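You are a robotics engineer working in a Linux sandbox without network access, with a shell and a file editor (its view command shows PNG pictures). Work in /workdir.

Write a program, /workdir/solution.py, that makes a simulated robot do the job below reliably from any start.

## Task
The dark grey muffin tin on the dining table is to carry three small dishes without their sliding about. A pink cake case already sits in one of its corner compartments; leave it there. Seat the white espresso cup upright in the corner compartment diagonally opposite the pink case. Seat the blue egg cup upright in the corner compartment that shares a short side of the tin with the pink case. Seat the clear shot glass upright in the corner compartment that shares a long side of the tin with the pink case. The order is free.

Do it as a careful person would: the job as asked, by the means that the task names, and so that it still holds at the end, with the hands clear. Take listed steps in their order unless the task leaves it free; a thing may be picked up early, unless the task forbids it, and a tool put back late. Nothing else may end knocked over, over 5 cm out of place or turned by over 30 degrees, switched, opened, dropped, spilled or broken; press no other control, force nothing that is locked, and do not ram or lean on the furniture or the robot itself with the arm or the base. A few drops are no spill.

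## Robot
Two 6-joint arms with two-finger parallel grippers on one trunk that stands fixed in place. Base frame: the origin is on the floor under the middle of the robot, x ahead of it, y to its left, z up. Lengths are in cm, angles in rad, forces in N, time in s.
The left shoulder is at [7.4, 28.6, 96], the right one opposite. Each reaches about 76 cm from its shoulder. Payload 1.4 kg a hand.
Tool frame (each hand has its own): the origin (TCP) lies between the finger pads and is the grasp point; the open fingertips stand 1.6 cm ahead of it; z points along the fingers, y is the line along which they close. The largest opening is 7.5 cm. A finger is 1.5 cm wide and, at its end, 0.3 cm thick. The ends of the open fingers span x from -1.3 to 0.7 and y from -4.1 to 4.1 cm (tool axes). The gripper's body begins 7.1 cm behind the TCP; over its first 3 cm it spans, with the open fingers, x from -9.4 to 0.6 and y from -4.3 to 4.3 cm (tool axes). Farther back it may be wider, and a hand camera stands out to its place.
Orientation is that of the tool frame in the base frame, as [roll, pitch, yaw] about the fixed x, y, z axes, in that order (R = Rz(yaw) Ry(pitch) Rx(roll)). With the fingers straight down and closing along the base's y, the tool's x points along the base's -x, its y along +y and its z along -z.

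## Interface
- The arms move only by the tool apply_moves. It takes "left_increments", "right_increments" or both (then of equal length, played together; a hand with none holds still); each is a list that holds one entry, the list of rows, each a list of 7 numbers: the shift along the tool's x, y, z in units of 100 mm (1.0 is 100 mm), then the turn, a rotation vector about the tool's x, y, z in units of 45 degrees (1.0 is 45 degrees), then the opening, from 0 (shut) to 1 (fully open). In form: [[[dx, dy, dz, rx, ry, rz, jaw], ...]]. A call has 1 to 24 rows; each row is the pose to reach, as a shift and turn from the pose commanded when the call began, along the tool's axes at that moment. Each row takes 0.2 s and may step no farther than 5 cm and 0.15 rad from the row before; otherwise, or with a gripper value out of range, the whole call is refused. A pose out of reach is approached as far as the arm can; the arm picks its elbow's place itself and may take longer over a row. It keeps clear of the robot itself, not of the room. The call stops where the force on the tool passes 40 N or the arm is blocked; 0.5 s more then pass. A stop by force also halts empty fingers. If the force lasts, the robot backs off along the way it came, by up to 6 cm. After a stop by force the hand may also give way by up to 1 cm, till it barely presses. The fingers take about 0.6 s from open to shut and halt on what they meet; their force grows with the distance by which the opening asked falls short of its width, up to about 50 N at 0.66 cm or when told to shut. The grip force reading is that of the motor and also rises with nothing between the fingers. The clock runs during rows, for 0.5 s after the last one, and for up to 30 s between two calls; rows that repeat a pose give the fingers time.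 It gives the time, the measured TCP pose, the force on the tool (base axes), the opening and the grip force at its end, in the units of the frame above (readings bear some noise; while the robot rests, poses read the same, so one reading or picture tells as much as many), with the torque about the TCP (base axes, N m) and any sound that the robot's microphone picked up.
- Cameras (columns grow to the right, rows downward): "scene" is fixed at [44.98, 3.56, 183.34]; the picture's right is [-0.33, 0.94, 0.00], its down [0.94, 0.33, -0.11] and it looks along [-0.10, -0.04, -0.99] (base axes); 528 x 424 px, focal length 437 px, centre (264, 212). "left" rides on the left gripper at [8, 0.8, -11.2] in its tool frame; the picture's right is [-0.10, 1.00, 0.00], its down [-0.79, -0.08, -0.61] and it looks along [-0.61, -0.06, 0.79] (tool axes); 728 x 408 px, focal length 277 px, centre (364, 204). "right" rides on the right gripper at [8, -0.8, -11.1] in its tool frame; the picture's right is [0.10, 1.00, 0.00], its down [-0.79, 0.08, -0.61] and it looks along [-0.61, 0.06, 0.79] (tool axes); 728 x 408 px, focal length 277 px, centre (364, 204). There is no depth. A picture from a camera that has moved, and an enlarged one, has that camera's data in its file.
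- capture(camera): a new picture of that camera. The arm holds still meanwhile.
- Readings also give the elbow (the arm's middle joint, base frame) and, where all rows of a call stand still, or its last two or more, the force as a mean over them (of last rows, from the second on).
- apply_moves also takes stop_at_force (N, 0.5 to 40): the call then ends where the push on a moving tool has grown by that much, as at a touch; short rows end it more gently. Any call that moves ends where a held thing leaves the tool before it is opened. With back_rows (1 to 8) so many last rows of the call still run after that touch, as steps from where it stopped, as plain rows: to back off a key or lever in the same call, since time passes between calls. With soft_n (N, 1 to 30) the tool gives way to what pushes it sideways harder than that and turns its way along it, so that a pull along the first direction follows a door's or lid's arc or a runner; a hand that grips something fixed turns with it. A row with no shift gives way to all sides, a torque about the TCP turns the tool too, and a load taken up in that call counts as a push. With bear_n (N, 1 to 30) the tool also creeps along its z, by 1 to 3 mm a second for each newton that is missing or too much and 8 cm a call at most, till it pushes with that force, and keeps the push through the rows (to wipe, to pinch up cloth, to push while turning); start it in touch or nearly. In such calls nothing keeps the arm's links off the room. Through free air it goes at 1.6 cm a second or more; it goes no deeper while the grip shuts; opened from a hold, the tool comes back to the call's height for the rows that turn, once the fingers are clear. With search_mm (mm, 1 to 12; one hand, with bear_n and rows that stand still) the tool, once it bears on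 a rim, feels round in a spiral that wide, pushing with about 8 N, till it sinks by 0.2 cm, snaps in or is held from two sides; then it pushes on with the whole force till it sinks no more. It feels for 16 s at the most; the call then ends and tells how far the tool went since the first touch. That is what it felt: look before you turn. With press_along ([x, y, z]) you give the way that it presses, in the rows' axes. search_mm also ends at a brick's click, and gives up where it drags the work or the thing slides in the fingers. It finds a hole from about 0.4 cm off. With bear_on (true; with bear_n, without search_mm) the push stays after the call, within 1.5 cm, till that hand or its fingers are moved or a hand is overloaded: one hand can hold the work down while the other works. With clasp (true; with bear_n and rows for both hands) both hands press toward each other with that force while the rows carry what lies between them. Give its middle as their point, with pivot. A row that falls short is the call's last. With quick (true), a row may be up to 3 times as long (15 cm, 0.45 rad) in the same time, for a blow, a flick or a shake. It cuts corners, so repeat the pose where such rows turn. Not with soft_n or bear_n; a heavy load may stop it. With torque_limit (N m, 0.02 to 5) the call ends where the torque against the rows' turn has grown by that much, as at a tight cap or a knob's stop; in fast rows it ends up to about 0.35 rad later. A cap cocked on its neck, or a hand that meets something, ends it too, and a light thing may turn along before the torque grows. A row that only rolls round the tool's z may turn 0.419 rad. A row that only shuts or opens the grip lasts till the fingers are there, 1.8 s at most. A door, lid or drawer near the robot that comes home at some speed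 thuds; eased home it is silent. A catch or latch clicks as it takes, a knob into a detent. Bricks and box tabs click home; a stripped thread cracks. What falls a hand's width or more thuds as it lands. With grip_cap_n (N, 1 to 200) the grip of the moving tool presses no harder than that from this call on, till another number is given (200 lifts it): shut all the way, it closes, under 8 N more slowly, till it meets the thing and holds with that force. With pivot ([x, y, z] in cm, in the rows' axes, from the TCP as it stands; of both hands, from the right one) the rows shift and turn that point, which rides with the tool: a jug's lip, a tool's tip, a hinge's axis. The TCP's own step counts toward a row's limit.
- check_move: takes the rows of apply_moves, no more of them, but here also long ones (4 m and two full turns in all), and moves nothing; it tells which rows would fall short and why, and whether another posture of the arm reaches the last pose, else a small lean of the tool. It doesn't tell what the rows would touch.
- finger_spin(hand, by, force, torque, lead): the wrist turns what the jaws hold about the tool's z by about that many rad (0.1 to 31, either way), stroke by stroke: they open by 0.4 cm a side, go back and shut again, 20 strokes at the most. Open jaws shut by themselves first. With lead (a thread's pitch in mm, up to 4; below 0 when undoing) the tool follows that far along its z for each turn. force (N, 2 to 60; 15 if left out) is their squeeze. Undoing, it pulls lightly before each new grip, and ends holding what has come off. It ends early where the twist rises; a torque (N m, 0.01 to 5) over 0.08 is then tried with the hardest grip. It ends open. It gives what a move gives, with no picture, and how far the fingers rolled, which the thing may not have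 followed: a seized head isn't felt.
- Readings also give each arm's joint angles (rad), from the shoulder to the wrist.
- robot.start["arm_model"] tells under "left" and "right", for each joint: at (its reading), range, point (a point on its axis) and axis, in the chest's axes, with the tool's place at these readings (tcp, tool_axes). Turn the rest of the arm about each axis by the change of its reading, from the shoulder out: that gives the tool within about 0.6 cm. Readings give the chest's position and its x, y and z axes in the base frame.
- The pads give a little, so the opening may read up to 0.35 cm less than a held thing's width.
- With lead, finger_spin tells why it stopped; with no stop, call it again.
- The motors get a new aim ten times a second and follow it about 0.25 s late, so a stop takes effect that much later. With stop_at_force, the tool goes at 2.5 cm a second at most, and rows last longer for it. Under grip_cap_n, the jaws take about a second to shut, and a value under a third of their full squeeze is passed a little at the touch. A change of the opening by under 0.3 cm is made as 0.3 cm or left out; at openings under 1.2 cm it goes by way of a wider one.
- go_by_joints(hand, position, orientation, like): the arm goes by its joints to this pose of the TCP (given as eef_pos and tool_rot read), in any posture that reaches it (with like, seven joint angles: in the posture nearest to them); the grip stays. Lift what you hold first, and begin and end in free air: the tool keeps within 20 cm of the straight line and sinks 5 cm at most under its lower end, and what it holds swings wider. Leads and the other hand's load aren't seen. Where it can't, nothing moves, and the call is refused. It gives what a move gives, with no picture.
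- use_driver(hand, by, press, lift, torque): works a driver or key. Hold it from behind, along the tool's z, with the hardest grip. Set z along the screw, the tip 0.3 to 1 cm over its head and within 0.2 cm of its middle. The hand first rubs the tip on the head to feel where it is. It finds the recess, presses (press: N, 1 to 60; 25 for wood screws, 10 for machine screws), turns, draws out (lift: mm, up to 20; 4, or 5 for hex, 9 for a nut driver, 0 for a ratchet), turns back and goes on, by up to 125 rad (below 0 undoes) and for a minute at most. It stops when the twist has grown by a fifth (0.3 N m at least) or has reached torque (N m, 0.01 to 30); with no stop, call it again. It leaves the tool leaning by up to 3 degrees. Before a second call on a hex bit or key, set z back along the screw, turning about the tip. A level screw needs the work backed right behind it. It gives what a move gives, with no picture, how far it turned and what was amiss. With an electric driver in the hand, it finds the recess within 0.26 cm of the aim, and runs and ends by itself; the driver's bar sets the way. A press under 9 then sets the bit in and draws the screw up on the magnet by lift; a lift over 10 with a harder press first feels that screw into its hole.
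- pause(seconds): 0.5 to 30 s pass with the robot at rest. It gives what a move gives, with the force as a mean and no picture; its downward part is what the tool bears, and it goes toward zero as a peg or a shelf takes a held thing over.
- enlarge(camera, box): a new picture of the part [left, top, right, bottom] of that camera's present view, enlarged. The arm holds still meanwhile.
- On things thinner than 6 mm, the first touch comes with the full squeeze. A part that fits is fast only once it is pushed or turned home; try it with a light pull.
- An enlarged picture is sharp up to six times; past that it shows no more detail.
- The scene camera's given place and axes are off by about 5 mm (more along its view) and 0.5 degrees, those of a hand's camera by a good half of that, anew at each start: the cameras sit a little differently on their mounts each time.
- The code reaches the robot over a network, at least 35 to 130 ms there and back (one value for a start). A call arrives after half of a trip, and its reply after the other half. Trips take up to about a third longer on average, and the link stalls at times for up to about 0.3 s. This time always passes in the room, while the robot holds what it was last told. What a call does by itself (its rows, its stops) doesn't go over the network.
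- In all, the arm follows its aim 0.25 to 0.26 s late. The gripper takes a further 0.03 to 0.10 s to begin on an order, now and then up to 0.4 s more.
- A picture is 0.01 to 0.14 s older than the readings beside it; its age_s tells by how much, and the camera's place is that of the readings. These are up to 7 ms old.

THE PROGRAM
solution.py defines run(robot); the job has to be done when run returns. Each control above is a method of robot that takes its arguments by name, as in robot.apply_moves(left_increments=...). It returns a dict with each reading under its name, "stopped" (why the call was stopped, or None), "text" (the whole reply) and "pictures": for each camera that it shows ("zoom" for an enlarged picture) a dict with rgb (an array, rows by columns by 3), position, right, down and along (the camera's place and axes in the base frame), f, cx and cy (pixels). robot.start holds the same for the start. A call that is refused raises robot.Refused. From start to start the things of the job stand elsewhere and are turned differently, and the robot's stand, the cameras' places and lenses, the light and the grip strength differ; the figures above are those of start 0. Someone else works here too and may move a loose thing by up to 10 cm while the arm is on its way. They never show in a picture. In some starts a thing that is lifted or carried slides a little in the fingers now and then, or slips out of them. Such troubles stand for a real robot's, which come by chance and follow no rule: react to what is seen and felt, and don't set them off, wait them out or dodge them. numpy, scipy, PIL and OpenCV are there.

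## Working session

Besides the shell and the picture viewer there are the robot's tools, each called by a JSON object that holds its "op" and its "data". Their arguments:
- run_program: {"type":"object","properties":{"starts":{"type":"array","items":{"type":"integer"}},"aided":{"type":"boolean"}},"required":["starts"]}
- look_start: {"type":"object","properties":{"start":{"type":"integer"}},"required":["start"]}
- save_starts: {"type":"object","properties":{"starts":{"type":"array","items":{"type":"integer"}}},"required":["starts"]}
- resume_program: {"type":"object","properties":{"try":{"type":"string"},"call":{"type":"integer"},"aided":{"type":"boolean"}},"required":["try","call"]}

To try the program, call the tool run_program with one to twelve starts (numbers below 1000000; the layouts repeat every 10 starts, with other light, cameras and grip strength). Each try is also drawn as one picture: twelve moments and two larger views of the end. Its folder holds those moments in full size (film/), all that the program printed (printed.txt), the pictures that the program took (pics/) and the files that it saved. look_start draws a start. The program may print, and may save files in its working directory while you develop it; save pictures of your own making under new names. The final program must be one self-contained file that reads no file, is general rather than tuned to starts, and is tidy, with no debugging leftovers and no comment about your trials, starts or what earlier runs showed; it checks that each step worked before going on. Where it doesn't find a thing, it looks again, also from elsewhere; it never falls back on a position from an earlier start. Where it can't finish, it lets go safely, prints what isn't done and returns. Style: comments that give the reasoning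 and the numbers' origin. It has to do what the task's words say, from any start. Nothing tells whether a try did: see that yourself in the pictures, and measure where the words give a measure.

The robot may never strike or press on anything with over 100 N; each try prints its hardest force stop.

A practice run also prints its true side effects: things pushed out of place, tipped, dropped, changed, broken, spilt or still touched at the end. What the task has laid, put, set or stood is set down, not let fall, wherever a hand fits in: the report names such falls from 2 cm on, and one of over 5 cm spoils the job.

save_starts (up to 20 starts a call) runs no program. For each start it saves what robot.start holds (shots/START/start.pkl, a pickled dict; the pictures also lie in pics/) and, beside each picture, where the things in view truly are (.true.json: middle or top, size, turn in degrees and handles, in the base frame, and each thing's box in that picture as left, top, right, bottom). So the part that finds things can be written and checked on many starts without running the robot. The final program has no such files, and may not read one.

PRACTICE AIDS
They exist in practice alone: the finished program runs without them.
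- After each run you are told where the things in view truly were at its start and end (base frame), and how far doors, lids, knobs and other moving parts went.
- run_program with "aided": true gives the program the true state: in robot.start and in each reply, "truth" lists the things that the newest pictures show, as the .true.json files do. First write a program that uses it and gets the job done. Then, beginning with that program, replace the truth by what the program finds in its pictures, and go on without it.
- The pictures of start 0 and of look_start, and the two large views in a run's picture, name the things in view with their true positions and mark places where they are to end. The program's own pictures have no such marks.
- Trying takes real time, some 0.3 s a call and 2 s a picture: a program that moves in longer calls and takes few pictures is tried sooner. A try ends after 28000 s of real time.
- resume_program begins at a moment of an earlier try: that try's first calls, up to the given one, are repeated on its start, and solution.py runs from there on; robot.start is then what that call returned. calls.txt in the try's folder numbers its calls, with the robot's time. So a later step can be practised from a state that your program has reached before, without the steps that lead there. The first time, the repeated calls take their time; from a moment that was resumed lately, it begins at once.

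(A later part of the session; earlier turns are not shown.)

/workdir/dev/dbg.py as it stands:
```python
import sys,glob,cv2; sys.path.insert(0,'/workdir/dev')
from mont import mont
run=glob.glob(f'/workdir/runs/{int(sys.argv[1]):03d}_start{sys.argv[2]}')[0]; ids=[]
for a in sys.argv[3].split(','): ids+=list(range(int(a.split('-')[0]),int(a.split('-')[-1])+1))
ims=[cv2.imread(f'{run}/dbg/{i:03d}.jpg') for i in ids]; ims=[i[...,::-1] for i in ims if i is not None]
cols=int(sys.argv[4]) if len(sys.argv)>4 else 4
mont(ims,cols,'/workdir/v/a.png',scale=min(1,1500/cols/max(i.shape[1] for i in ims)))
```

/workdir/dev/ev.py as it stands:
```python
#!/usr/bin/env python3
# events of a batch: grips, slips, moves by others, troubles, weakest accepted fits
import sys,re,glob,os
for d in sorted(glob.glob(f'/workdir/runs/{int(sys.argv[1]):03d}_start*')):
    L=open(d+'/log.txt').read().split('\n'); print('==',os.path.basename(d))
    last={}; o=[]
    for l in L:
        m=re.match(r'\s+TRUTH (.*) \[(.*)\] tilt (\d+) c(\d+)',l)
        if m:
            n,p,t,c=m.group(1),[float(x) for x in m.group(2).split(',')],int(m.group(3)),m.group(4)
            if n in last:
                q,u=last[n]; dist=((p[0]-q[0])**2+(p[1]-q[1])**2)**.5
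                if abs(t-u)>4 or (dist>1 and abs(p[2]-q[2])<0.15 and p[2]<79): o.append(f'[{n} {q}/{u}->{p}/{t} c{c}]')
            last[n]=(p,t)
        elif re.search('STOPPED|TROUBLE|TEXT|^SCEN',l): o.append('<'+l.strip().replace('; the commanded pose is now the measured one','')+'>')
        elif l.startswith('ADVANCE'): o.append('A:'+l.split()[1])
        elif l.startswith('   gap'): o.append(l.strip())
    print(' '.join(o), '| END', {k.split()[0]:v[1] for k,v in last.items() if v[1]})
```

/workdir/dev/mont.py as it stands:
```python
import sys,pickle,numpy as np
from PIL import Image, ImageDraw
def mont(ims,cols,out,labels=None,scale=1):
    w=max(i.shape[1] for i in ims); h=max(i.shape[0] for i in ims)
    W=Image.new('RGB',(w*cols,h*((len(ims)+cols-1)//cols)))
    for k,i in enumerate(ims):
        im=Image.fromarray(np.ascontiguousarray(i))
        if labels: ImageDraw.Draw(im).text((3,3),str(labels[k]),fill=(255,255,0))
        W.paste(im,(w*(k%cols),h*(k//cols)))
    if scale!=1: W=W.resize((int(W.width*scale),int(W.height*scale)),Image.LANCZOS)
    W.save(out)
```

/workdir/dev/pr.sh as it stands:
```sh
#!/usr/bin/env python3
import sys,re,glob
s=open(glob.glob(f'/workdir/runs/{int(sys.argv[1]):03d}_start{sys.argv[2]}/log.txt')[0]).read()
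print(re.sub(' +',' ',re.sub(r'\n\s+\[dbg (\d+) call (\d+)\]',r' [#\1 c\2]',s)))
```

{"op": "run_program", "data": {"starts": [40,41,42,43,44,45,46,47,48,49,10,17], "aided": true}}

```text
start 40: the program ran to its end; ended at 185 s after 157 calls; force stops 0; side effects: none; picture: runs/017_start40/film.png
truly, at the start (base frame, cm): espresso cup middle [48.4, -28.3, 78.8], turned -71.0 degrees; muffin tin top [57.3, -17.0, 76.5], turned -90.0 degrees; egg cup middle [51.1, 31.4, 78.4], turned -68.0 degrees; muffin tin top [57.3, 7.0, 76.5], turned -90.0 degrees; shot glass middle [36.9, -27.0, 78.8], turned 161.0 degrees; muffin tin top [40.7, -17.0, 76.4], turned -90.0 degrees; cake case middle [40.7, 7.0, 78.1], turned -90.0 degrees; muffin tin middle [49.0, -5.0, 77.7], turned -90.0 degrees
truly, at the end (base frame, cm): espresso cup middle [57.4, -16.9, 79.9], turned -57.0 degrees; muffin tin top [57.4, -16.9, 76.5], turned -90.0 degrees; egg cup middle [57.3, 7.0, 78.9], turned -73.0 degrees; muffin tin top [57.3, 7.1, 76.5], turned -90.0 degrees; shot glass middle [40.6, -17.0, 79.2], turned 177.0 degrees; muffin tin top [40.7, -17.0, 76.4], turned -90.0 degrees
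Starting afresh, as stopped in row 7 (left hand): the held thing left the tool; the commanded pose is now the measured one.

start 41: the program ran to its end; ended at 307 s after 290 calls; force stops 0; side effects: none; picture: runs/017_start41/film.png
truly, at the start (base frame, cm): espresso cup middle [46.0, -29.0, 78.8], turned -90.0 degrees; muffin tin top [52.3, -17.0, 76.5], turned -90.0 degrees; egg cup middle [44.1, 19.1, 78.4], turned 95.0 degrees; muffin tin top [52.3, 7.0, 76.5], turned -90.0 degrees; shot glass middle [38.1, -30.1, 78.8], turned -90.0 degrees; muffin tin top [35.7, -17.0, 76.4], turned -90.0 degrees; cake case middle [35.7, 7.0, 78.1], turned -90.0 degrees; muffin tin middle [44.0, -5.0, 77.7], turned -90.0 degrees
truly, at the end (base frame, cm): espresso cup middle [52.3, -17.0, 79.9], turned -57.0 degrees; muffin tin top [52.3, -17.0, 76.5], turned -90.0 degrees; egg cup middle [52.1, 7.0, 78.9], turned 91.0 degrees; muffin tin top [52.3, 7.0, 76.5], turned -90.0 degrees; shot glass middle [35.5, -17.0, 79.2], turned -76.0 degrees; muffin tin top [35.7, -17.0, 76.4], turned -90.0 degrees
Starting afresh, as the espresso cup is not where it was.
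Starting afresh, as the shot glass does not go down.
Starting afresh, as stopped in row 6 (left hand): the held thing left the tool; the commanded pose is now the measured one.

start 42: the program ran to its end; ended at 166 s after 135 calls; force stops 0; side effects: none; picture: runs/017_start42/film.png
truly, at the start (base frame, cm): espresso cup middle [49.5, -27.2, 78.8], turned -7.0 degrees; muffin tin top [57.3, -17.0, 76.5], turned -90.0 degrees; egg cup middle [54.2, 25.1, 78.4], turned 67.0 degrees; muffin tin top [57.3, 7.0, 76.5], turned -90.0 degrees; shot glass middle [38.2, -30.4, 78.8], turned 142.0 degrees; muffin tin top [40.7, -17.0, 76.4], turned -90.0 degrees; cake case middle [40.7, 7.0, 78.1], turned -90.0 degrees; muffin tin middle [49.0, -5.0, 77.7], turned -90.0 degrees
truly, at the end (base frame, cm): espresso cup middle [57.3, -17.0, 79.9], turned 7.0 degrees; muffin tin top [57.3, -17.0, 76.5], turned -90.0 degrees; egg cup middle [57.4, 7.0, 78.9], turned 37.0 degrees; muffin tin top [57.3, 7.0, 76.5], turned -90.0 degrees; shot glass middle [40.6, -17.1, 79.2], turned 157.0 degrees; muffin tin top [40.7, -17.0, 76.4], turned -90.0 degrees

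start 43: the program ran to its end; ended at 173 s after 159 calls; force stops 0; side effects: none; picture: runs/017_start43/film.png
truly, at the start (base frame, cm): espresso cup middle [50.4, -28.3, 78.8], turned 94.0 degrees; muffin tin top [57.3, -17.0, 76.5], turned -90.0 degrees; egg cup middle [43.2, 24.0, 78.4], turned -103.0 degrees; muffin tin top [57.3, 7.0, 76.5], turned -90.0 degrees; shot glass middle [36.9, -27.9, 78.8], turned -173.0 degrees; muffin tin top [40.7, -17.0, 76.4], turned -90.0 degrees; cake case middle [40.7, 7.0, 78.1], turned -90.0 degrees; muffin tin middle [49.0, -5.0, 77.7], turned -90.0 degrees
truly, at the end (base frame, cm): espresso cup middle [57.3, -17.0, 79.9], turned 124.0 degrees; muffin tin top [57.3, -17.0, 76.5], turned -90.0 degrees; egg cup middle [57.4, 7.1, 78.9], turned -119.0 degrees; muffin tin top [57.3, 7.0, 76.5], turned -90.0 degrees; shot glass middle [40.6, -16.9, 79.2], turned -159.0 degrees; muffin tin top [40.7, -17.0, 76.4], turned -90.0 degrees
Starting afresh, as the espresso cup is not where it was.

start 44: the program ran to its end; ended at 171 s after 154 calls; force stops 0; side effects: none; picture: runs/017_start44/film.png
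truly, at the start (base frame, cm): espresso cup middle [46.0, -28.2, 78.8], turned 49.0 degrees; muffin tin top [52.3, -17.0, 76.5], turned -90.0 degrees; egg cup middle [48.7, 32.4, 78.4], turned 135.0 degrees; muffin tin top [52.3, 7.0, 76.5], turned -90.0 degrees; shot glass middle [32.9, -30.1, 78.8], turned -16.0 degrees; muffin tin top [35.7, -17.0, 76.4], turned -90.0 degrees; cake case middle [35.7, 7.0, 78.1], turned -90.0 degrees; muffin tin middle [44.0, -5.0, 77.7], turned -90.0 degrees
truly, at the end (base frame, cm): espresso cup middle [52.3, -17.1, 79.9], turned 77.0 degrees; muffin tin top [52.3, -17.1, 76.5], turned -90.0 degrees; egg cup middle [52.5, 6.9, 78.9], turned 167.0 degrees; muffin tin top [52.3, 6.9, 76.5], turned -90.0 degrees; shot glass middle [35.7, -17.1, 79.2], turned 18.0 degrees; muffin tin top [35.6, -17.1, 76.4], turned -90.0 degrees
Starting afresh, as the espresso cup is not where it was.

start 45: the program ran to its end; ended at 176 s after 147 calls; force stops 0; side effects: none; picture: runs/017_start45/film.png
truly, at the start (base frame, cm): espresso cup middle [39.0, -23.0, 78.8], turned 85.0 degrees; muffin tin top [52.3, -12.0, 76.5], turned -90.0 degrees; egg cup middle [45.1, 36.9, 78.4], turned -1.0 degrees; muffin tin top [52.3, 12.0, 76.5], turned -90.0 degrees; shot glass middle [34.2, -30.4, 78.8], turned -87.0 degrees; muffin tin top [35.7, -12.0, 76.4], turned -90.0 degrees; cake case middle [35.7, 12.0, 78.1], turned -90.0 degrees; muffin tin middle [44.0, 0.0, 77.7], turned -90.0 degrees
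truly, at the end (base frame, cm): espresso cup middle [52.3, -12.0, 79.9], turned 86.0 degrees; muffin tin top [52.4, -11.9, 76.6], turned -90.0 degrees; egg cup middle [52.4, 12.0, 79.0], turned -24.0 degrees; muffin tin top [52.4, 12.1, 76.6], turned -90.0 degrees; shot glass middle [35.5, -12.1, 79.2], turned -53.0 degrees; muffin tin top [35.7, -11.9, 76.4], turned -90.0 degrees; cake case middle [35.7, 12.1, 78.3], turned -90.0 degrees

start 46: the program ran to its end; ended at 231 s after 188 calls; force stops 0; side effects: none; picture: runs/017_start46/film.png
truly, at the start (base frame, cm): espresso cup middle [49.7, -27.9, 78.8], turned -25.0 degrees; muffin tin top [57.3, -17.0, 76.5], turned -90.0 degrees; egg cup middle [49.8, 18.5, 78.4], turned -174.0 degrees; muffin tin top [57.3, 7.0, 76.5], turned -90.0 degrees; shot glass middle [39.4, -33.0, 78.8], turned 104.0 degrees; muffin tin top [40.7, -17.0, 76.4], turned -90.0 degrees; cake case middle [40.7, 7.0, 78.1], turned -90.0 degrees; muffin tin middle [49.0, -5.0, 77.7], turned -90.0 degrees
truly, at the end (base frame, cm): espresso cup middle [57.3, -17.0, 79.9], turned -10.0 degrees; muffin tin top [57.3, -17.0, 76.5], turned -90.0 degrees; egg cup middle [57.5, 6.9, 78.9], turned -176.0 degrees; muffin tin top [57.3, 7.0, 76.5], turned -90.0 degrees; shot glass middle [39.4, -33.0, 78.8], turned 104.0 degrees; muffin tin top [40.7, -17.0, 76.4], turned -90.0 degrees
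Starting afresh, as the shot glass is not where it was.
Starting afresh, as the shot glass is not where it was.
Starting afresh, as the shot glass is not where it was.
Starting afresh, as the shot glass is not where it was.
Starting afresh, as the shot glass is not where it was.
Starting afresh, as the shot glass is not where it was.
Not done: the shot glass was not seen upright in its compartment.

start 47: the program ran to its end; ended at 200 s after 183 calls; force stops 0; side effects: none; picture: runs/017_start47/film.png
truly, at the start (base frame, cm): espresso cup middle [52.1, -28.9, 78.8], turned 97.0 degrees; muffin tin top [62.3, -17.0, 76.5], turned -90.0 degrees; egg cup middle [54.4, 29.4, 78.4], turned -28.0 degrees; muffin tin top [62.3, 7.0, 76.5], turned -90.0 degrees; shot glass middle [44.5, -34.0, 78.8], turned 80.0 degrees; muffin tin top [45.7, -17.0, 76.4], turned -90.0 degrees; cake case middle [45.7, 7.0, 78.1], turned -90.0 degrees; muffin tin middle [54.0, -5.0, 77.7], turned -90.0 degrees
truly, at the end (base frame, cm): espresso cup middle [62.3, -17.0, 79.9], turned 113.0 degrees; muffin tin top [62.3, -17.0, 76.5], turned -90.0 degrees; egg cup middle [62.2, 7.0, 78.9], turned -42.0 degrees; muffin tin top [62.3, 7.0, 76.5], turned -90.0 degrees; shot glass middle [45.7, -16.9, 79.2], turned 95.0 degrees; muffin tin top [45.7, -17.0, 76.4], turned -90.0 degrees
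Starting afresh, as the shot glass is not where it was.
Starting afresh, as the shot glass is not where it was.

start 48: the program ran to its end; ended at 160 s after 141 calls; force stops 0; side effects: none; picture: runs/017_start48/film.png
truly, at the start (base frame, cm): espresso cup middle [51.0, -29.0, 78.8], turned -90.0 degrees; muffin tin top [57.3, -17.0, 76.5], turned -90.0 degrees; egg cup middle [42.0, 32.2, 78.4], turned -100.0 degrees; muffin tin top [57.3, 7.0, 76.5], turned -90.0 degrees; shot glass middle [38.5, -35.2, 78.8], turned 155.0 degrees; muffin tin top [40.7, -17.0, 76.4], turned -90.0 degrees; cake case middle [40.7, 7.0, 78.1], turned -90.0 degrees; muffin tin middle [49.0, -5.0, 77.7], turned -90.0 degrees
truly, at the end (base frame, cm): espresso cup middle [57.3, -17.0, 79.9], turned -74.0 degrees; muffin tin top [57.3, -17.0, 76.5], turned -90.0 degrees; egg cup middle [57.4, 7.0, 78.9], turned -131.0 degrees; muffin tin top [57.3, 7.0, 76.5], turned -90.0 degrees; shot glass middle [40.3, -16.9, 79.2], turned -174.0 degrees; muffin tin top [40.7, -17.0, 76.4], turned -90.0 degrees

start 49: the program ran to its end; ended at 265 s after 222 calls; force stops 2, the hardest at 40 N; side effects: none; picture: runs/017_start49/film.png
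truly, at the start (base frame, cm): espresso cup middle [48.8, -26.9, 78.8], turned 90.0 degrees; muffin tin top [57.3, -17.0, 76.5], turned -90.0 degrees; egg cup middle [42.7, 30.1, 78.4], turned -47.0 degrees; muffin tin top [57.3, 7.0, 76.5], turned -90.0 degrees; shot glass middle [41.2, -29.7, 78.8], turned -95.0 degrees; muffin tin top [40.7, -17.0, 76.4], turned -90.0 degrees; cake case middle [40.7, 7.0, 78.1], turned -90.0 degrees; muffin tin middle [49.0, -5.0, 77.7], turned -90.0 degrees
truly, at the end (base frame, cm): espresso cup middle [57.2, -16.6, 79.9], turned 121.0 degrees; muffin tin top [57.3, -16.6, 76.5], turned -88.0 degrees; egg cup middle [56.3, 7.5, 78.9], turned -66.0 degrees; muffin tin top [56.5, 7.4, 76.5], turned -88.0 degrees; shot glass middle [40.4, -17.1, 79.2], turned -78.0 degrees; muffin tin top [40.6, -17.1, 76.4], turned -88.0 degrees
Starting afresh, as the espresso cup is not where it was.
Starting afresh, as stopped in row 7 (left hand): the force on the tool passed its limit at 40 N (the readings are from after the stop); the commanded pose is now the measured one.

start 10: the program ran to its end; ended at 198 s after 165 calls; force stops 0; side effects: none; picture: runs/017_start10/film.png
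truly, at the start (base frame, cm): espresso cup middle [48.4, -28.3, 78.8], turned -71.0 degrees; muffin tin top [57.3, -17.0, 76.5], turned -90.0 degrees; egg cup middle [51.1, 31.4, 78.4], turned -68.0 degrees; muffin tin top [57.3, 7.0, 76.5], turned -90.0 degrees; shot glass middle [36.9, -27.0, 78.8], turned 161.0 degrees; muffin tin top [40.7, -17.0, 76.4], turned -90.0 degrees; cake case middle [40.7, 7.0, 78.1], turned -90.0 degrees; muffin tin middle [49.0, -5.0, 77.7], turned -90.0 degrees
truly, at the end (base frame, cm): espresso cup middle [57.3, -17.0, 79.9], turned -36.0 degrees; muffin tin top [57.3, -17.0, 76.5], turned -90.0 degrees; egg cup middle [57.3, 7.0, 78.9], turned -82.0 degrees; muffin tin top [57.3, 7.0, 76.5], turned -90.0 degrees; shot glass middle [40.8, -17.0, 79.2], turned 172.0 degrees; muffin tin top [40.7, -17.0, 76.4], turned -90.0 degrees
Starting afresh, as the shot glass is not where it was.

start 17: the program ran to its end; ended at 492 s after 415 calls; force stops 0; side effects: espresso cup tipped; egg cup tipped; picture: runs/017_start17/film.png
truly, at the start (base frame, cm): espresso cup middle [52.1, -28.9, 78.8], turned 97.0 degrees; muffin tin top [62.3, -17.0, 76.5], turned -90.0 degrees; egg cup middle [54.4, 29.4, 78.4], turned -28.0 degrees; muffin tin top [62.3, 7.0, 76.5], turned -90.0 degrees; shot glass middle [44.5, -34.0, 78.8], turned 80.0 degrees; muffin tin top [45.7, -17.0, 76.4], turned -90.0 degrees; cake case middle [45.7, 7.0, 78.1], turned -90.0 degrees; muffin tin middle [54.0, -5.0, 77.7], turned -90.0 degrees
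truly, at the end (base frame, cm): espresso cup middle [41.1, -22.0, 78.7], turned 142.0 degrees; muffin tin top [59.3, -16.2, 76.5], turned -99.0 degrees; egg cup middle [47.6, 33.7, 78.2], turned 180.0 degrees; muffin tin top [63.3, 7.5, 76.5], turned -99.0 degrees; shot glass middle [46.6, -40.6, 78.8], turned 87.0 degrees; muffin tin top [42.9, -13.4, 76.4], turned -99.0 degrees; cake case middle [46.8, 10.3, 78.3], turned -99.0 degrees; lemon middle [75.5, 33.5, 79.8], turned -93.0 degrees; lemon middle [75.3, 39.5, 79.7], turned -86.0 degrees; wire fruit basket middle [78.0, 37.0, 81.1], turned -90.0 degrees; table runner middle [78.0, 22.8, 75.0], its own corners [[62.6, 120.8, 76.1], [62.8, -58.2, 58.0], [92.4, -58.3, 56.3], [92.5, 119.7, 76.1]], 96% lying open; muffin tin middle [53.1, -2.9, 77.7], turned -99.0 degrees; lemon middle [80.4, 36.7, 79.9], turned -90.0 degrees
Starting afresh, as stopped in row 5 (right hand): the held thing left the tool; the commanded pose is now the measured one.
Starting afresh, as the shot glass is not where it was.
Starting afresh, as stopped in row 7 (left hand): the held thing left the tool; the commanded pose is now the measured one.
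Starting afresh, as the tin is not where it was.
Starting afresh, as the tin is not where it was.
Starting afresh, as stopped in row 7 (left hand): the held thing left the tool; the commanded pose is now the measured one.
Starting afresh, as the espresso cup is not where it was.
Starting afresh, as the tin is not where it was.
Starting afresh, as a pose is out of reach.
Starting afresh, as a pose is out of reach.
Starting afresh, as a pose is out of reach.
Starting afresh, as a pose is out of reach.
Starting afresh, as a pose is out of reach.
Starting afresh, as a pose is out of reach.
Starting afresh, as a pose is out of reach.
Not done: the espresso cup was not seen upright in its compartment.
Not done: the shot glass was not seen upright in its compartment.
Not done: the egg cup was not seen upright in its compartment.
```

```bash
cd /workdir; python3 dev/ev.py 17 | cut -c1-1500; dev/pr.sh 17 46 | grep -n "shot glass\|ADVANCE\|TROUBLE\|SURVEY" | cut -c1-170 | head -70
```

```text
== 017_start10
A:espresso gap 5.85 A:shot <TROUBLE the shot glass is not where it was> A:egg gap 4.44 A:shot gap 4.49 | END {'espresso': 1}
== 017_start17
A:espresso gap 6.07 [espresso cup [51.6, -28.9, 82.9]/2->[46.1, -27.4, 78.7]/86 c29] <STOPPED stopped in row 5 (right hand): the held thing left the tool c29 7.5 3.67> <TROUBLE stopped in row 5 (right hand): the held thing left the tool> A:shot [shot glass [44.5, -34.0, 78.8]/0->[46.7, -40.8, 78.8]/0 c54] <TROUBLE the shot glass is not where it was> A:egg gap 4.43 [egg cup [54.4, 29.3, 78.4]/0->[57.8, 32.9, 78.2]/86 c86] <STOPPED stopped in row 7 (left hand): the held thing left the tool c86 3.53 7.5> <TROUBLE stopped in row 7 (left hand): the held thing left the tool> A:espresso gap 5.94 [espresso cup [45.6, -27.5, 81.8]/85->[57.2, -19.5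, 83.4]/43 c128] [espresso cup [57.2, -19.5, 83.4]/43->[61.1, -16.9, 83.1]/9 c129] [espresso cup [61.1, -16.9, 83.1]/9->[58.5, -19.6, 82.6]/42 c133] [espresso cup [58.5, -19.6, 82.6]/42->[45.8, -27.9, 81.9]/85 c134] <TROUBLE the tin is not where it was> A:shot gap 4.48 [espresso cup [47.2, -27.8, 78.7]/86->[41.8, -22.1, 78.7]/86 c192] [muffin tin [54.0, -5.0, 77.7]/0->[53.1, -2.9, 77.7]/0 c192] [cake case [45.7, 7.0, 78.3]/0->[46.8, 10.3, 78.3]/0 c192] <TROUBLE the tin is not where it was> A:egg gap 4.44 [egg cup [57.5, 32.9, 79.4]/87->[51.6, 33.7, 79.1]/94 c260] [egg cup [48.5, 34.8, 79.2]/94->[47.2, 33.3, 79.2]/82 c262] A:egg gap 4.45 <STOPPED stopped in row 7 (left hand): the held thing left the tool c312 2.41 7.46> <TROUBLE stopped in row 7 (left hand): the held thing left the tool> A:espresso <TROUBLE the espresso cup is not where it was
== 017_start40
A:espresso gap 5.87 A:shot gap 4.46 A:egg gap 4.46 <STOPPED stopped in row 7 (left hand): the held thing left the tool c108 1.69 7.47> <TROUBLE stopped in row 7 (left hand): the held thing left the tool> A:egg gap 4.45 | END {'espresso': 2}
== 017_start41
A:espresso [espresso cup [46.0, -29.0, 78.8]/0->[43.3, -36.7, 78.8]/0 c17] <TROUBLE the espresso cup is not where it was> A:shot gap 4.49 <TROUBLE the shot glass does not go down> A:egg gap 4.49 <STOPPED stopped in row 6 (left hand): the held thing left the tool c138 3.34 7.49> <TROUBLE stopped in row 6 (left hand): the held thing left the tool> A:espresso gap 5.88 A:shot gap 4.46 A:egg gap 4.49 | END {'espresso': 4}
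== 017_start42
A:espresso gap 6.01 A:shot gap 4.3 A:egg gap 4.47 | END {}
== 017_start43
A:espresso [espresso cup [50.4, -28.3, 78.8]/0->[47.2, -37.8, 78.8]/0 c13] <TROUBLE the espresso cup is not where it was> A:shot gap 4.37 A:egg gap 4.48 A:espresso gap 5.85 | END {'espresso': 1}
== 017_start44
A:espresso [espresso cup [45.6, -28.6, 78.8]/0->[44.5, -29.8, 78.8]/0 c11] [espresso cup [44.5, -29.8, 78.8]/0->[41.5, -32.7, 78.8]/0 c12] <TROUBLE the espresso cup is not where it was> [espresso cup [41.5, -32.7, 78.8]/0->[39.0, -35.2, 78.8]/0 c13] A:shot gap 4.49 A:egg gap 4.46 A:espresso gap 6.07 | END {'espresso': 2}
== 017_start45
A:espresso gap 5.83 A:shot gap 4.49 A:shot A:egg gap 4.46 | END {'espresso': 6}
== 017_start46
A:espresso gap 6.07 A:shot <TROUBLE the shot glass is not where it was> A:egg gap 4.49 A:shot <TROUBLE the shot glass is not where it was> A:shot <TROUBLE the shot glass is not where it was> A:shot <TROUBLE the shot glass is not where it was> A:shot <TROUBLE the shot glass is not where it was> A:shot <TROUBLE the shot glass is not where it was> | END {}
== 017_start47
A:espresso gap 6.06 A:shot <TROUBLE the shot glass is not where it was> A:egg gap 4.44 A:shot <TROUBLE the shot glass is not where it was> A:shot gap 4.4 | END {'espresso': 2}
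== 017_start48
A:espresso gap 6.12 A:shot gap 4.42 A:egg gap 4.44 | END {'espresso': 1}
== 017_start49
A:espresso [espresso cup [48.8, -26.9, 78.8]/0->[47.5, -33.2, 78.8]/0 c18] <TROUBLE the espresso cup is not where it was> A:shot gap 4.41 A:egg gap 4.45 [egg cup [42.3, 30.2, 82.7]/1->[52.4, 21.1, 83.1]/7 c100] <STOPPED stopped in row 5 (left hand): the force on the tool passed its limit at 40 N (the readings are from after the stop) c111 4.45 7.49> <STOPPED stopped in row 7 (left hand): the force on the tool passed its limit at 40 N (the readings are from after the stop) c113 4.45 7.49> <TROUBLE stopped in row 7 (left hand): the force on the tool passed its limit at 40 N (the readings are from after the stop)> A:espresso gap 5.89 [espresso cup [57.3, -16.5, 80.0]/1->[57.2, -16.6, 79.9]/6 c160] A:espresso gap 5.89 [espresso cup [57.0, -16.7, 81.7]/5->[57.2, -16.4, 82.2]/0 c192] A:egg | END {'espresso': 2}
3: TRUTH shot glass [39.4, -33.0, 78.8] tilt 0 c0
8:SURVEY tin [48.23 -4.79 79.35] [0.002 1. 0. ]
11: fit shot glass E29 0.64 n99 col [-0.07 -0.04 -0.02] at [ 38.43 -32.86 78.39] moved [-0.4 -0.2 -0.4] tilt 3 hd 27 [#2 c6]
12: fit shot glass E-12 0.24 n113 col [-0.12 -0.11 -0.11] at [32.73 49.83 79.11] moved [-0. 0.1 0.3] tilt 5 hd 48 [#3 c7]
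13: fit shot glass E-19 0.17 n108 col [-0.12 -0.11 -0.1 ] at [ 25.94 -48.63 78.61] moved [-0.2 0.2 -0.1] tilt 3 hd -179 [#4 c8]
14: fit shot glass E-18 0.19 n111 col [-0.13 -0.11 -0.05] at [33.92 45.67 79.37] moved [0.3 0.9 0.6] tilt 3 hd 166 [#5 c9] [#6 c9]
15:ADVANCE espresso cup
78:SURVEY tin [48.24 -4.79 79.35] [0.002 1. 0. ]
80: fit shot glass E29 0.63 n101 col [-0.07 -0.03 -0.02] at [ 38.44 -32.86 78.41] moved [-0.1 -0. -0.3] tilt 3 hd 25 [#29 c51]
82: fit shot glass E3 0.47 n28 col [-0.03 -0.01 0. ] at [ 57.83 -16.56 80.36] moved [-0.1 -0.1 -0.1] tilt 152 hd -125
83: fit shot glass E2 0.40 n29 col [-0.04 -0. 0.01] at [ 57.8 -16.75 80.34] moved [-0.2 -0.1 0. ] tilt 120 hd -116
84: fit shot glass E2 0.39 n44 col [-0.01 0.01 0.02] at [ 59.88 -17.25 80.29] moved [ 0.3 -0.3 -0.1] tilt 92 hd -96
85: fit shot glass E0 0.36 n47 col [-0.01 0.01 0.02] at [ 59.86 -16.26 80.08] moved [0.3 0.1 0. ] tilt 101 hd 96
86: fit shot glass E3 0.46 n26 col [-0.07 -0.01 0.01] at [ 57.69 -16.95 80.46] moved [ 0. -0.6 -0.1] tilt 148 hd 82
87: fit shot glass E-2 0.29 n33 col [-0.04 -0.01 -0. ] at [ 57.81 -16.12 79.81] moved [ 0.2 -0.8 -0.1] tilt 99 hd 99
88: fit shot glass E35 0.74 n90 col [-0.11 -0.08 -0.06] at [ 48.98 -17.4 80.72] moved [ 0.1 -0.1 0.4] tilt 6 hd 39 [#30 c53]
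89: fit shot glass E36 0.76 n88 col [-0.11 -0.08 -0.06] at [ 49. -16.79 80.67] moved [-0.3 0. 0.3] tilt 10 hd -68 [#31 c53]
90: fit shot glass E30 0.69 n87 col [-0.11 -0.07 -0.05] at [ 49.49 -17.2 80.14] moved [-0. -0.2 -0. ] tilt 10 hd 176 [#32 c53]
91: fit shot glass E33 0.73 n86 col [-0.11 -0.08 -0.05] at [ 48.91 -16.56 80.77] moved [-0. -0.1 0.7] tilt 15 hd -67 [#33 c53]
92: fit shot glass E25 0.61 n94 col [-0.1 -0.07 -0.02] at [ 49.76 -16.49 80.77] moved [ 0.3 -0.1 0.6] tilt 17 hd -128 [#34 c53]
93: fit shot glass E35 0.76 n86 col [-0.1 -0.08 -0.06] at [ 49.06 -17.57 80.88] moved [-0.3 0.3 0.7] tilt 8 hd 65 [#35 c53]
94: fit shot glass E28 0.67 n88 col [-0.09 -0.05 -0.03] at [57. -9.68 80.43] moved [ 0.2 -0.1 0.1] tilt 2 hd -154 [#36 c54]
95: fit shot glass E30 0.66 n98 col [-0.08 -0.04 -0.03] at [56.17 -9.26 80.66] moved [-0. -0.3 0.4] tilt 19 hd -33 [#37 c54]
96: fit shot glass E30 0.70 n85 col [-0.08 -0.05 -0.03] at [56.8 -9.79 80.99] moved [-0.1 0.2 0.7] tilt 4 hd -10 [#38 c54]
97: fit shot glass E30 0.68 n89 col [-0.1 -0.05 -0.03] at [57.15 -9.73 80.48] moved [-0.2 0.3 0.3] tilt 5 hd 178 [#39 c54]
98: fit shot glass E33 0.74 n84 col [-0.09 -0.05 -0.03] at [57.2 -9.47 81.12] moved [-0.3 0.1 0.8] tilt 9 hd -122 [#40 c54]
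99: fit shot glass E28 0.65 n93 col [-0.09 -0.05 -0.03] at [57.42 -9.32 79.95] moved [-0.4 0.1 -0. ] tilt 15 hd -151 [#41 c54]
100: fit shot glass E-15 0.13 n68 col [-0.04 -0.03 -0.03] at [ 46.76 -25.23 80.5 ] moved [-0.3 -0.1 0.1] tilt 126 hd -10
101: fit shot glass E-18 0.10 n71 col [-0.04 -0.03 -0.03] at [ 47.64 -24.91 80.31] moved [ 0.2 0.4 -0.1] tilt 107 hd 180
102: fit shot glass E-18 0.10 n72 col [-0.04 -0.03 -0.03] at [ 50.78 -25.68 80.16] moved [ 0.2 -0.5 -0.1] tilt 103 hd -177
103: fit shot glass E-6 0.27 n72 col [-0.04 -0.03 -0.03] at [ 53.56 -24.58 80.68] moved [1.4 0.6 0.1] tilt 132 hd -10
104: fit shot glass E-16 0.11 n66 col [-0.04 -0.03 -0.03] at [ 48.02 -25.76 80.36] moved [-0. -0.7 0. ] tilt 125 hd -3
105: fit shot glass E-2 0.32 n70 col [-0.04 -0.03 -0.03] at [ 54.02 -24.61 80.01] moved [ 1.7 0.4 -0.1] tilt 101 hd -175
106: fit shot glass E-11 0.24 n107 col [-0.12 -0.1 -0.09] at [ 19.98 -49.99 76.9 ] moved [-0.1 0.5 -0.2] tilt 66 hd 88
107: fit shot glass E-4 0.27 n50 col [-0.15 -0.14 -0.13] at [ 20.84 -54.97 78.48] moved [0.4 0.2 0.1] tilt 93 hd 174
108: fit shot glass E-16 0.20 n104 col [-0.12 -0.11 -0.1 ] at [ 18.71 -50.47 78.02] moved [-0. -0.1 0.1] tilt 83 hd 1
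109: fit shot glass E-2 0.32 n68 col [-0.11 -0.1 -0.09] at [ 20.27 -49.27 78.02] moved [ 0.2 1.1 -0.2] tilt 89 hd -97
110: fit shot glass E-8 0.18 n47 col [-0.15 -0.12 -0.1 ] at [ 18.43 -53.16 78.96] moved [-0.4 -0.4 0.2] tilt 100 hd 101
111: fit shot glass E-8 0.22 n58 col [-0.15 -0.12 -0.1 ] at [ 18.17 -53.18 78.66] moved [-0.2 0.7 -0. ] tilt 99 hd 99 [#42 c56]
112:ADVANCE shot glass
116: fit shot glass E-14 0.21 n97 col [-0.12 -0.08 -0.04] at [ 47.44 -16.96 78.74] moved [-1.9 -0.7 -0.6] tilt 20 hd -109 [#44 c60]
117: fit shot glass E1 0.36 n87 col [-0.12 -0.05 0.04] at [ 47.47 -16.62 80.05] moved [-0.1 -0. 0.7] tilt 39 hd -132
118: fit shot glass E-3 0.32 n93 col [-0.11 -0.03 0.02] at [ 48.26 -17.22 79.42] moved [-0.4 0.4 0.1] tilt 42 hd -172
119: fit shot glass E-2 0.32 n73 col [-0.11 -0.08 -0.03] at [ 47.2 -17.82 79.55] moved [-0.1 -0.1 0.4] tilt 19 hd 169
120: fit shot glass E-2 0.32 n74 col [-0.11 -0.06 0.02] at [ 46.28 -17.98 79.76] moved [-0.4 0. 0.5] tilt 6 hd 119
121: fit shot glass E-0 0.35 n85 col [-0.11 -0.01 0.03] at [ 48.26 -17.13 79.98] moved [ 0.1 -0.2 0.9] tilt 52 hd -163
122: fit shot glass E-1 0.34 n81 col [-0.12 -0.08 -0.02] at [ 46.56 -16.96 80.12] moved [-0.2 0.1 0.9] tilt 20 hd -118
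123:TROUBLE the shot glass is not where it was
126:SURVEY tin [48.23 -4.79 79.35] [0.002 1. 0. ]
128: fit shot glass E32 0.72 n88 col [-0.11 -0.08 -0.06] at [ 48.87 -16.79 80. ] moved [ 0.1 -0. 0.7] tilt 10 hd -59 [#46 c65]
130: fit shot glass E4 0.49 n27 col [-0.06 -0.03 -0. ] at [ 57.69 -16.2 80.51] moved [ 0.2 0.3 -0. ] tilt 158 hd -105
131: fit shot glass E2 0.40 n34 col [-0.01 0.01 0.02] at [ 59.83 -17.22 80.54] moved [ 0.2 -0.2 0. ] tilt 96 hd -97
132: fit shot glass E-2 0.30 n33 col [-0. 0.01 0.02] at [ 59.8 -18.93 80.51] moved [ 0.3 -0.3 0.2] tilt 136 hd -102
133: fit shot glass E0 0.39 n13 col [-0. 0.01 0.02] at [ 56.32 -16.28 80.27] moved [-0.3 -1. 0.2] tilt 134 hd -4
134: fit shot glass E-1 0.32 n33 col [-0.03 -0. 0.01] at [ 57.82 -16.87 80.73] moved [ 0. -0.1 0.2] tilt 126 hd -114
135: fit shot glass E2 0.40 n38 col [-0.01 0.01 0.02] at [ 59.84 -16.58 80.78] moved [-0.1 -0.6 0. ] tilt 101 hd -97
136: fit shot glass E35 0.75 n89 col [-0.1 -0.08 -0.06] at [ 48.95 -17.4 80.56] moved [ 0.1 -0.1 0.2] tilt 6 hd 39 [#47 c67]
137: fit shot glass E31 0.70 n88 col [-0.11 -0.08 -0.06] at [ 48.94 -16.71 80.84] moved [-0.2 0. 0.5] tilt 13 hd -62 [#48 c67]
138: fit shot glass E26 0.66 n84 col [-0.1 -0.07 -0.04] at [ 49.74 -17.28 80.3 ] moved [0.2 0.1 0.2] tilt 10 hd 172 [#49 c67]
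139: fit shot glass E32 0.72 n86 col [-0.11 -0.08 -0.05] at [ 48.87 -16.54 80.82] moved [-0. -0.1 0.8] tilt 16 hd -64 [#50 c67]
140: fit shot glass E32 0.71 n89 col [-0.11 -0.08 -0.06] at [ 49.36 -17.02 80.68] moved [-0.2 -0.3 0.4] tilt 6 hd -143 [#51 c67]
141: fit shot glass E35 0.75 n86 col [-0.1 -0.08 -0.06] at [ 48.98 -17.56 80.68] moved [0. 0.3 0.5] tilt 9 hd 61 [#52 c67]
142: fit shot glass E36 0.76 n89 col [-0.09 -0.05 -0.03] at [56.88 -9.83 80.99] moved [ 0.3 -0.2 0.7] tilt 2 hd 5 [#53 c68]
143: fit shot glass E30 0.65 n101 col [-0.08 -0.05 -0.03] at [56.01 -9.42 80.36] moved [-0.4 -0.2 0.1] tilt 19 hd -18 [#54 c68]
144: fit shot glass E23 0.58 n99 col [-0.08 -0.05 -0.02] at [ 56.68 -10.59 80.37] moved [-0.1 -0.2 0.2] tilt 16 hd 72 [#55 c68]
145: fit shot glass E30 0.71 n85 col [-0.09 -0.05 -0.03] at [57.2 -9.68 80.55] moved [-0.4 0.2 0.3] tilt 6 hd -169 [#56 c68]
146: fit shot glass E32 0.72 n86 col [-0.09 -0.05 -0.03] at [57.1 -9.83 80.68] moved [-0.5 -0.1 0.5] tilt 4 hd 152 [#57 c68]
147: fit shot glass E20 0.56 n95 col [-0.08 -0.04 -0.02] at [55.67 -9.62 80.07] moved [-0. -0. 0.] tilt 26 hd -1 [#58 c68]
148: fit shot glass E-17 0.11 n70 col [-0.04 -0.03 -0.03] at [ 46.18 -25.77 80.37] moved [-0.8 -0.6 0.1] tilt 122 hd -9
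149: fit shot glass E-17 0.12 n71 col [-0.04 -0.03 -0.03] at [ 51.27 -25.71 80.45] moved [-0.3 -0.6 0.1] tilt 107 hd -176
```

```bash
cd /workdir; python3 dev/dbg.py 17 46 2,29,30,31,36,44 3; cp v/a.png v/b.png; dev/pr.sh 17 49 | sed -n '/ADVANCE egg/,/TROUBLE/p' | head -70 | cut -c1-190
```

```text
ADVANCE egg cup
 move left [43.8 -0.7 92.9] miss [-0.03 0.13 0.04] gap 7.49
 fingers 0.64 [ 0.28 0.22 -0.22]
 align left 0.79 n254 rot [-5. -4.8 -0. ] shift [-1.19 -1.45 0.82] [#50 c82]
 move left [41.5 29.7 89.2] miss [ 0.12 -0.06 -0.1 ] gap 7.49
 fingers 0.89 [ 0.25 0.21 -0.02]
 align left 0.81 n167 rot [-0.1 0.1 0.2] shift [ 0.57 1.89 -0.28] [#51 c84]
 fit egg cup E66 0.87 n127 col [0.23 0.65 1.08] at [43.45 29.64 78.44] moved [ 0.1 -0.1 0. ] tilt 0 hd 24 [#52 c85]
 PLAN stage 0 cost 0.7 goal [58. 6.5 78.8] tilt 0 left grip [-0.2 0. -0.1] pitch 25 z [ 0.42 -0. -0.91] y [0. 1. 0.] gap 6.0
 move left [40.8 29.6 86.1] miss [-0.08 -0.12 -0.11] gap 7.49
 align left 0.76 n155 rot [ 0.3 0.1 -0.2] shift [0.11 0.03 0.58] [#53 c88]
 fit egg cup E55 0.82 n118 col [0.31 0.55 1.03] at [43.32 29.76 78.56] moved [-0.1 0.1 0.2] tilt 0 hd -23 [#54 c89]
 grip error [ 0.36 -0.21 -5.24]
 move left [41.9 29.8 83.6] miss [-0.04 0.02 -0.06] gap 6.01
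 align left 0.76 n131 rot [ 0. 0.1 -0. ] shift [-0. 0.18 -0. ] [#55 c91]
 fit egg cup E54 0.82 n115 col [0.31 0.54 0.97] at [43.35 29.66 78.49] moved [ 0. -0.1 -0.1] tilt 0 hd -8 [#56 c92]
 grip error [ 0.03 -0.08 -3.06]
 move left [43.2 29.7 80.8] miss [ 0.09 -0.08 0. ] gap 6.01
 align left 0.37 n99 rot [-0.8 -0.3 0.4] shift [0.34 0.38 1.33] [#57 c94]
 fit egg cup E52 0.80 n116 col [0.34 0.54 0.88] at [43.38 29.47 78.46] moved [ 0. -0.2 -0. ] tilt 0 hd -10 [#58 c95]
 grip error [-0.08 0.11 -0.06]
 TRUTH egg cup [42.7, 30.2, 78.4] tilt 0 c96
 gap 4.45
 PLAN stage 0 cost 0.4 goal [58. 6.5 78.8] tilt 0 left grip [-0.1 0. -0. ] pitch 25 z [ 0.36 -0.21 -0.91] y [0.5 0.87 0. ] gap 6.0
 TRUTH egg cup [42.3, 30.2, 82.7] tilt 1 c97
 move left [43.4 29.6 85.6] miss [-0.31 -0.04 -0.34] gap 4.45
 align left 0.79 n127 rot [ 0.1 -0.1 -0.1] shift [ 0.02 -0.19 0.09] [#59 c98]
 fit egg cup E41 0.79 n94 col [0.38 0.59 0.88] at [ 1.07 -0.02 2.15] moved [ 0.1 -0. -0. ] tilt 154 hd 179 [#60 c99]
 held [ 0.03 -0.01 -0.02] [-0.43 0. -0.9 ]
 PLAN stage 0 cost 0.4 goal [58. 6.5 78.8] tilt 0 left grip [ 0. -0. -0.] pitch 26 z [ 0.37 -0.22 -0.9 ] y [0.51 0.86 0. ] gap 6.0
 TRUTH egg cup [52.4, 21.1, 83.1] tilt 7 c100
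 TRUTH egg cup [57.5, 8.4, 82.7] tilt 7 c101
 move left [58. 6.5 85.6] miss [-0.11 0.06 -0.07] gap 4.45
 align left 0.83 n192 rot [ 0.5 -0.6 -0. ] shift [-0.22 -1.25 0.25] [#61 c102]
 fit egg cup E42 0.82 n89 col [0.53 0.79 0.94] at [1.1 0.13 2.44] moved [ 0.3 -0. 0.2] tilt 161 hd -169 [#62 c103]
 held [ 0.32 -0.01 0.17] [-0.32 -0.06 -0.94]
 PLAN stage 0 cost 0.9 goal [58. 6.5 78.8] tilt 0 left grip [ 0.3 -0. 0.2] pitch 19 z [ 0.29 -0.16 -0.94] y [ 0.34 0.94 -0.06] gap 6.0
 TRUTH egg cup [56.1, 7.8, 82.7] tilt 4 c104
 move left [58.2 6.5 85.7] miss [-0.44 0.26 -0.38] gap 4.45
 TRUTH egg cup [56.4, 7.6, 83.1] tilt 4 c105
 align left 0.88 n174 rot [-1.2 0.3 -0. ] shift [ 0.58 -0.3 0.02] [#63 c105]
 TRUTH egg cup [56.5, 7.6, 83.3] tilt 4 c106
 fit egg cup E30 0.71 n85 col [0.54 0.82 0.94] at [1.08 0.23 2.36] moved [-0. 0. -0.1] tilt 160 hd -166 [#64 c106]
 held [0.28 0.03 0.1 ] [-0.34 -0.08 -0.94]
 TRUTH egg cup [56.3, 7.2, 82.0] tilt 3 c107
 move left [58.2 6.3 85.1] miss [-0.41 -0.03 -0.49] gap 4.45
 TRUTH egg cup [56.0, 7.4, 82.2] tilt 3 c108
 move left [58.2 6.3 85.1] miss [-0.19 0.12 -0.08] gap 4.45
 TRUTH egg cup [56.0, 7.4, 82.1] tilt 3 c109
 align left 0.87 n177 rot [-0.1 0.2 -0. ] shift [ 0.9 -0.19 0.14] [#65 c109]
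 TRUTH egg cup [56.2, 7.2, 82.2] tilt 3 c110
 fit egg cup E33 0.72 n90 col [0.55 0.8 0.95] at [1.09 0.21 2.36] moved [ 0. 0. -0.] tilt 160 hd -167 [#66 c110]
 held [0.3 0.02 0.1 ] [-0.33 -0.08 -0.94]
 TRUTH egg cup [56.4, 7.3, 79.0] tilt 3 c111
 TRUTH shot glass [40.4, -17.1, 79.2] tilt 0 c111
 TRUTH muffin tin [48.5, -4.9, 77.7] tilt 0 c111
 TRUTH cake case [39.8, 6.8, 78.3] tilt 0 c111
 STOPPED stopped in row 5 (left hand): the force on the tool passed its limit at 40 N (the readings are from after the stop); the commanded pose is now the measured one c111 4.45 7.49
 TRUTH egg cup [56.6, 7.2, 79.0] tilt 3 c112
 TRUTH egg cup [55.7, 7.5, 82.8] tilt 3 c113
 STOPPED stopped in row 7 (left hand): the force on the tool passed its limit at 40 N (the readings are from after the stop); the commanded pose is now the measured one c113 4.45 7.49
TROUBLE stopped in row 7 (left hand): the force on the tool passed its limit at 40 N (the readings are from after the stop); the commanded pose is now the measured one
ADVANCE egg cup
 move left [53.7 8.6 89.2] miss [ 0.67 -0.42 1.43] gap 7.49
 fingers 0.89 [0.27 0.21 0.01]
 align left 0.87 n175 rot [ 0.5 -0.1 0.2] shift [-1.53 0.43 -0.25] [#125 c217]
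 fit egg cup E44 0.80 n98 col [0.45 0.76 0.99] at [56.96 6.99 78.97] moved [-0.1 -0. 0.1] tilt 0 hd 125 [#126 c218]
 fit egg cup E42 0.75 n104 col [0.44 0.76 0.99] at [56.96 6.99 78.97] moved [-0. -0.1 0.1] tilt 0 hd 124 [#127 c218]
 fit egg cup E8 0.43 n89 col [0.53 0.89 1.09] at [58.74 6.4 78.73] moved [ 0.2 -0.2 -0.3] tilt 42 hd 170
 fit egg cup E3 0.39 n85 col [0.54 0.89 1.06] at [58.45 5.54 78.57] moved [-0.1 -0.1 -0.1] tilt 42 hd 135
```

View /workdir/v/b.png

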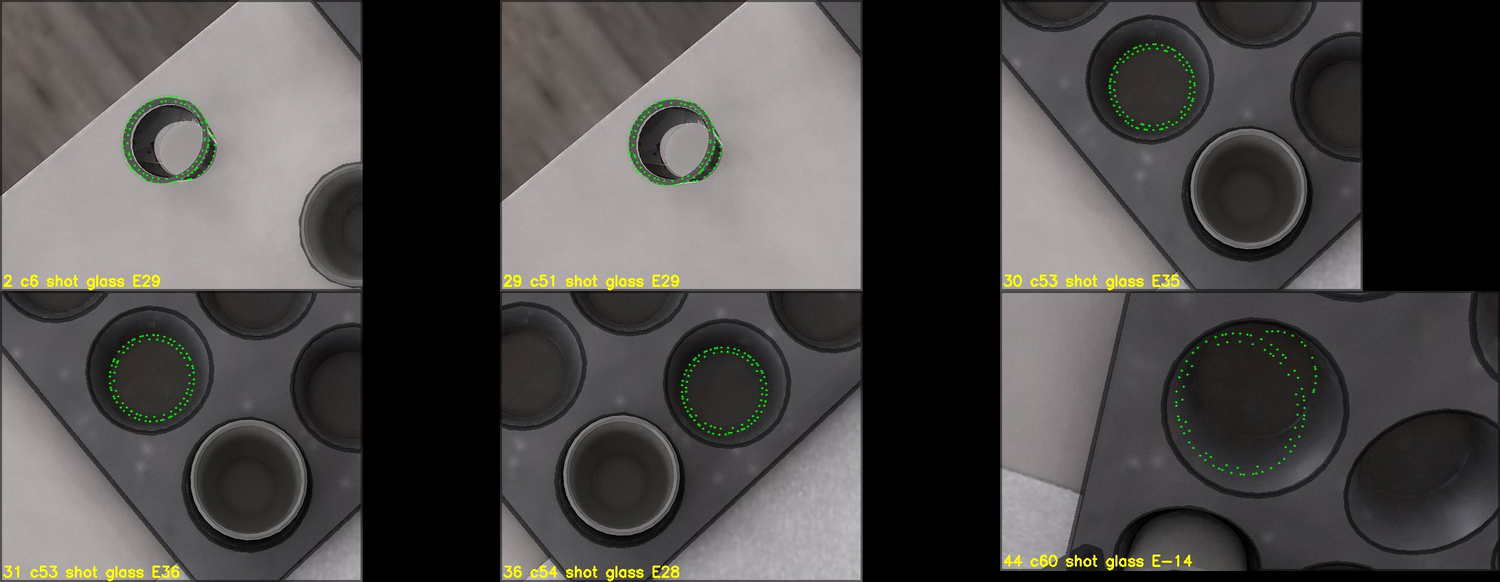

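```bash
cd /workdir; python3 dev/dbg.py 17 49 59,60,61,62,63,64,65,66 4; sed -n '95,120p' runs/017_start49/calls.txt | cut -c1-300
```

```text
95 105.8 s enlarge
96 108.2 s apply_moves
97 110.3 s apply_moves
98 110.4 s capture
99 110.8 s enlarge
100 114.5 s apply_moves
101 118.0 s apply_moves
102 118.1 s capture
103 118.4 s enlarge
104 121.2 s apply_moves
105 121.3 s capture
106 121.6 s enlarge
107 123.2 s apply_moves
108 124.4 s apply_moves
109 124.5 s capture
110 124.8 s enlarge
111 126.6 s apply_moves
112 127.8 s apply_moves
113 129.8 s apply_moves
114 131.3 s apply_moves
115 132.6 s apply_moves
116 134.0 s apply_moves
117 136.2 s apply_moves
118 137.4 s apply_moves
119 141.0 s apply_moves
120 144.4 s apply_moves
```

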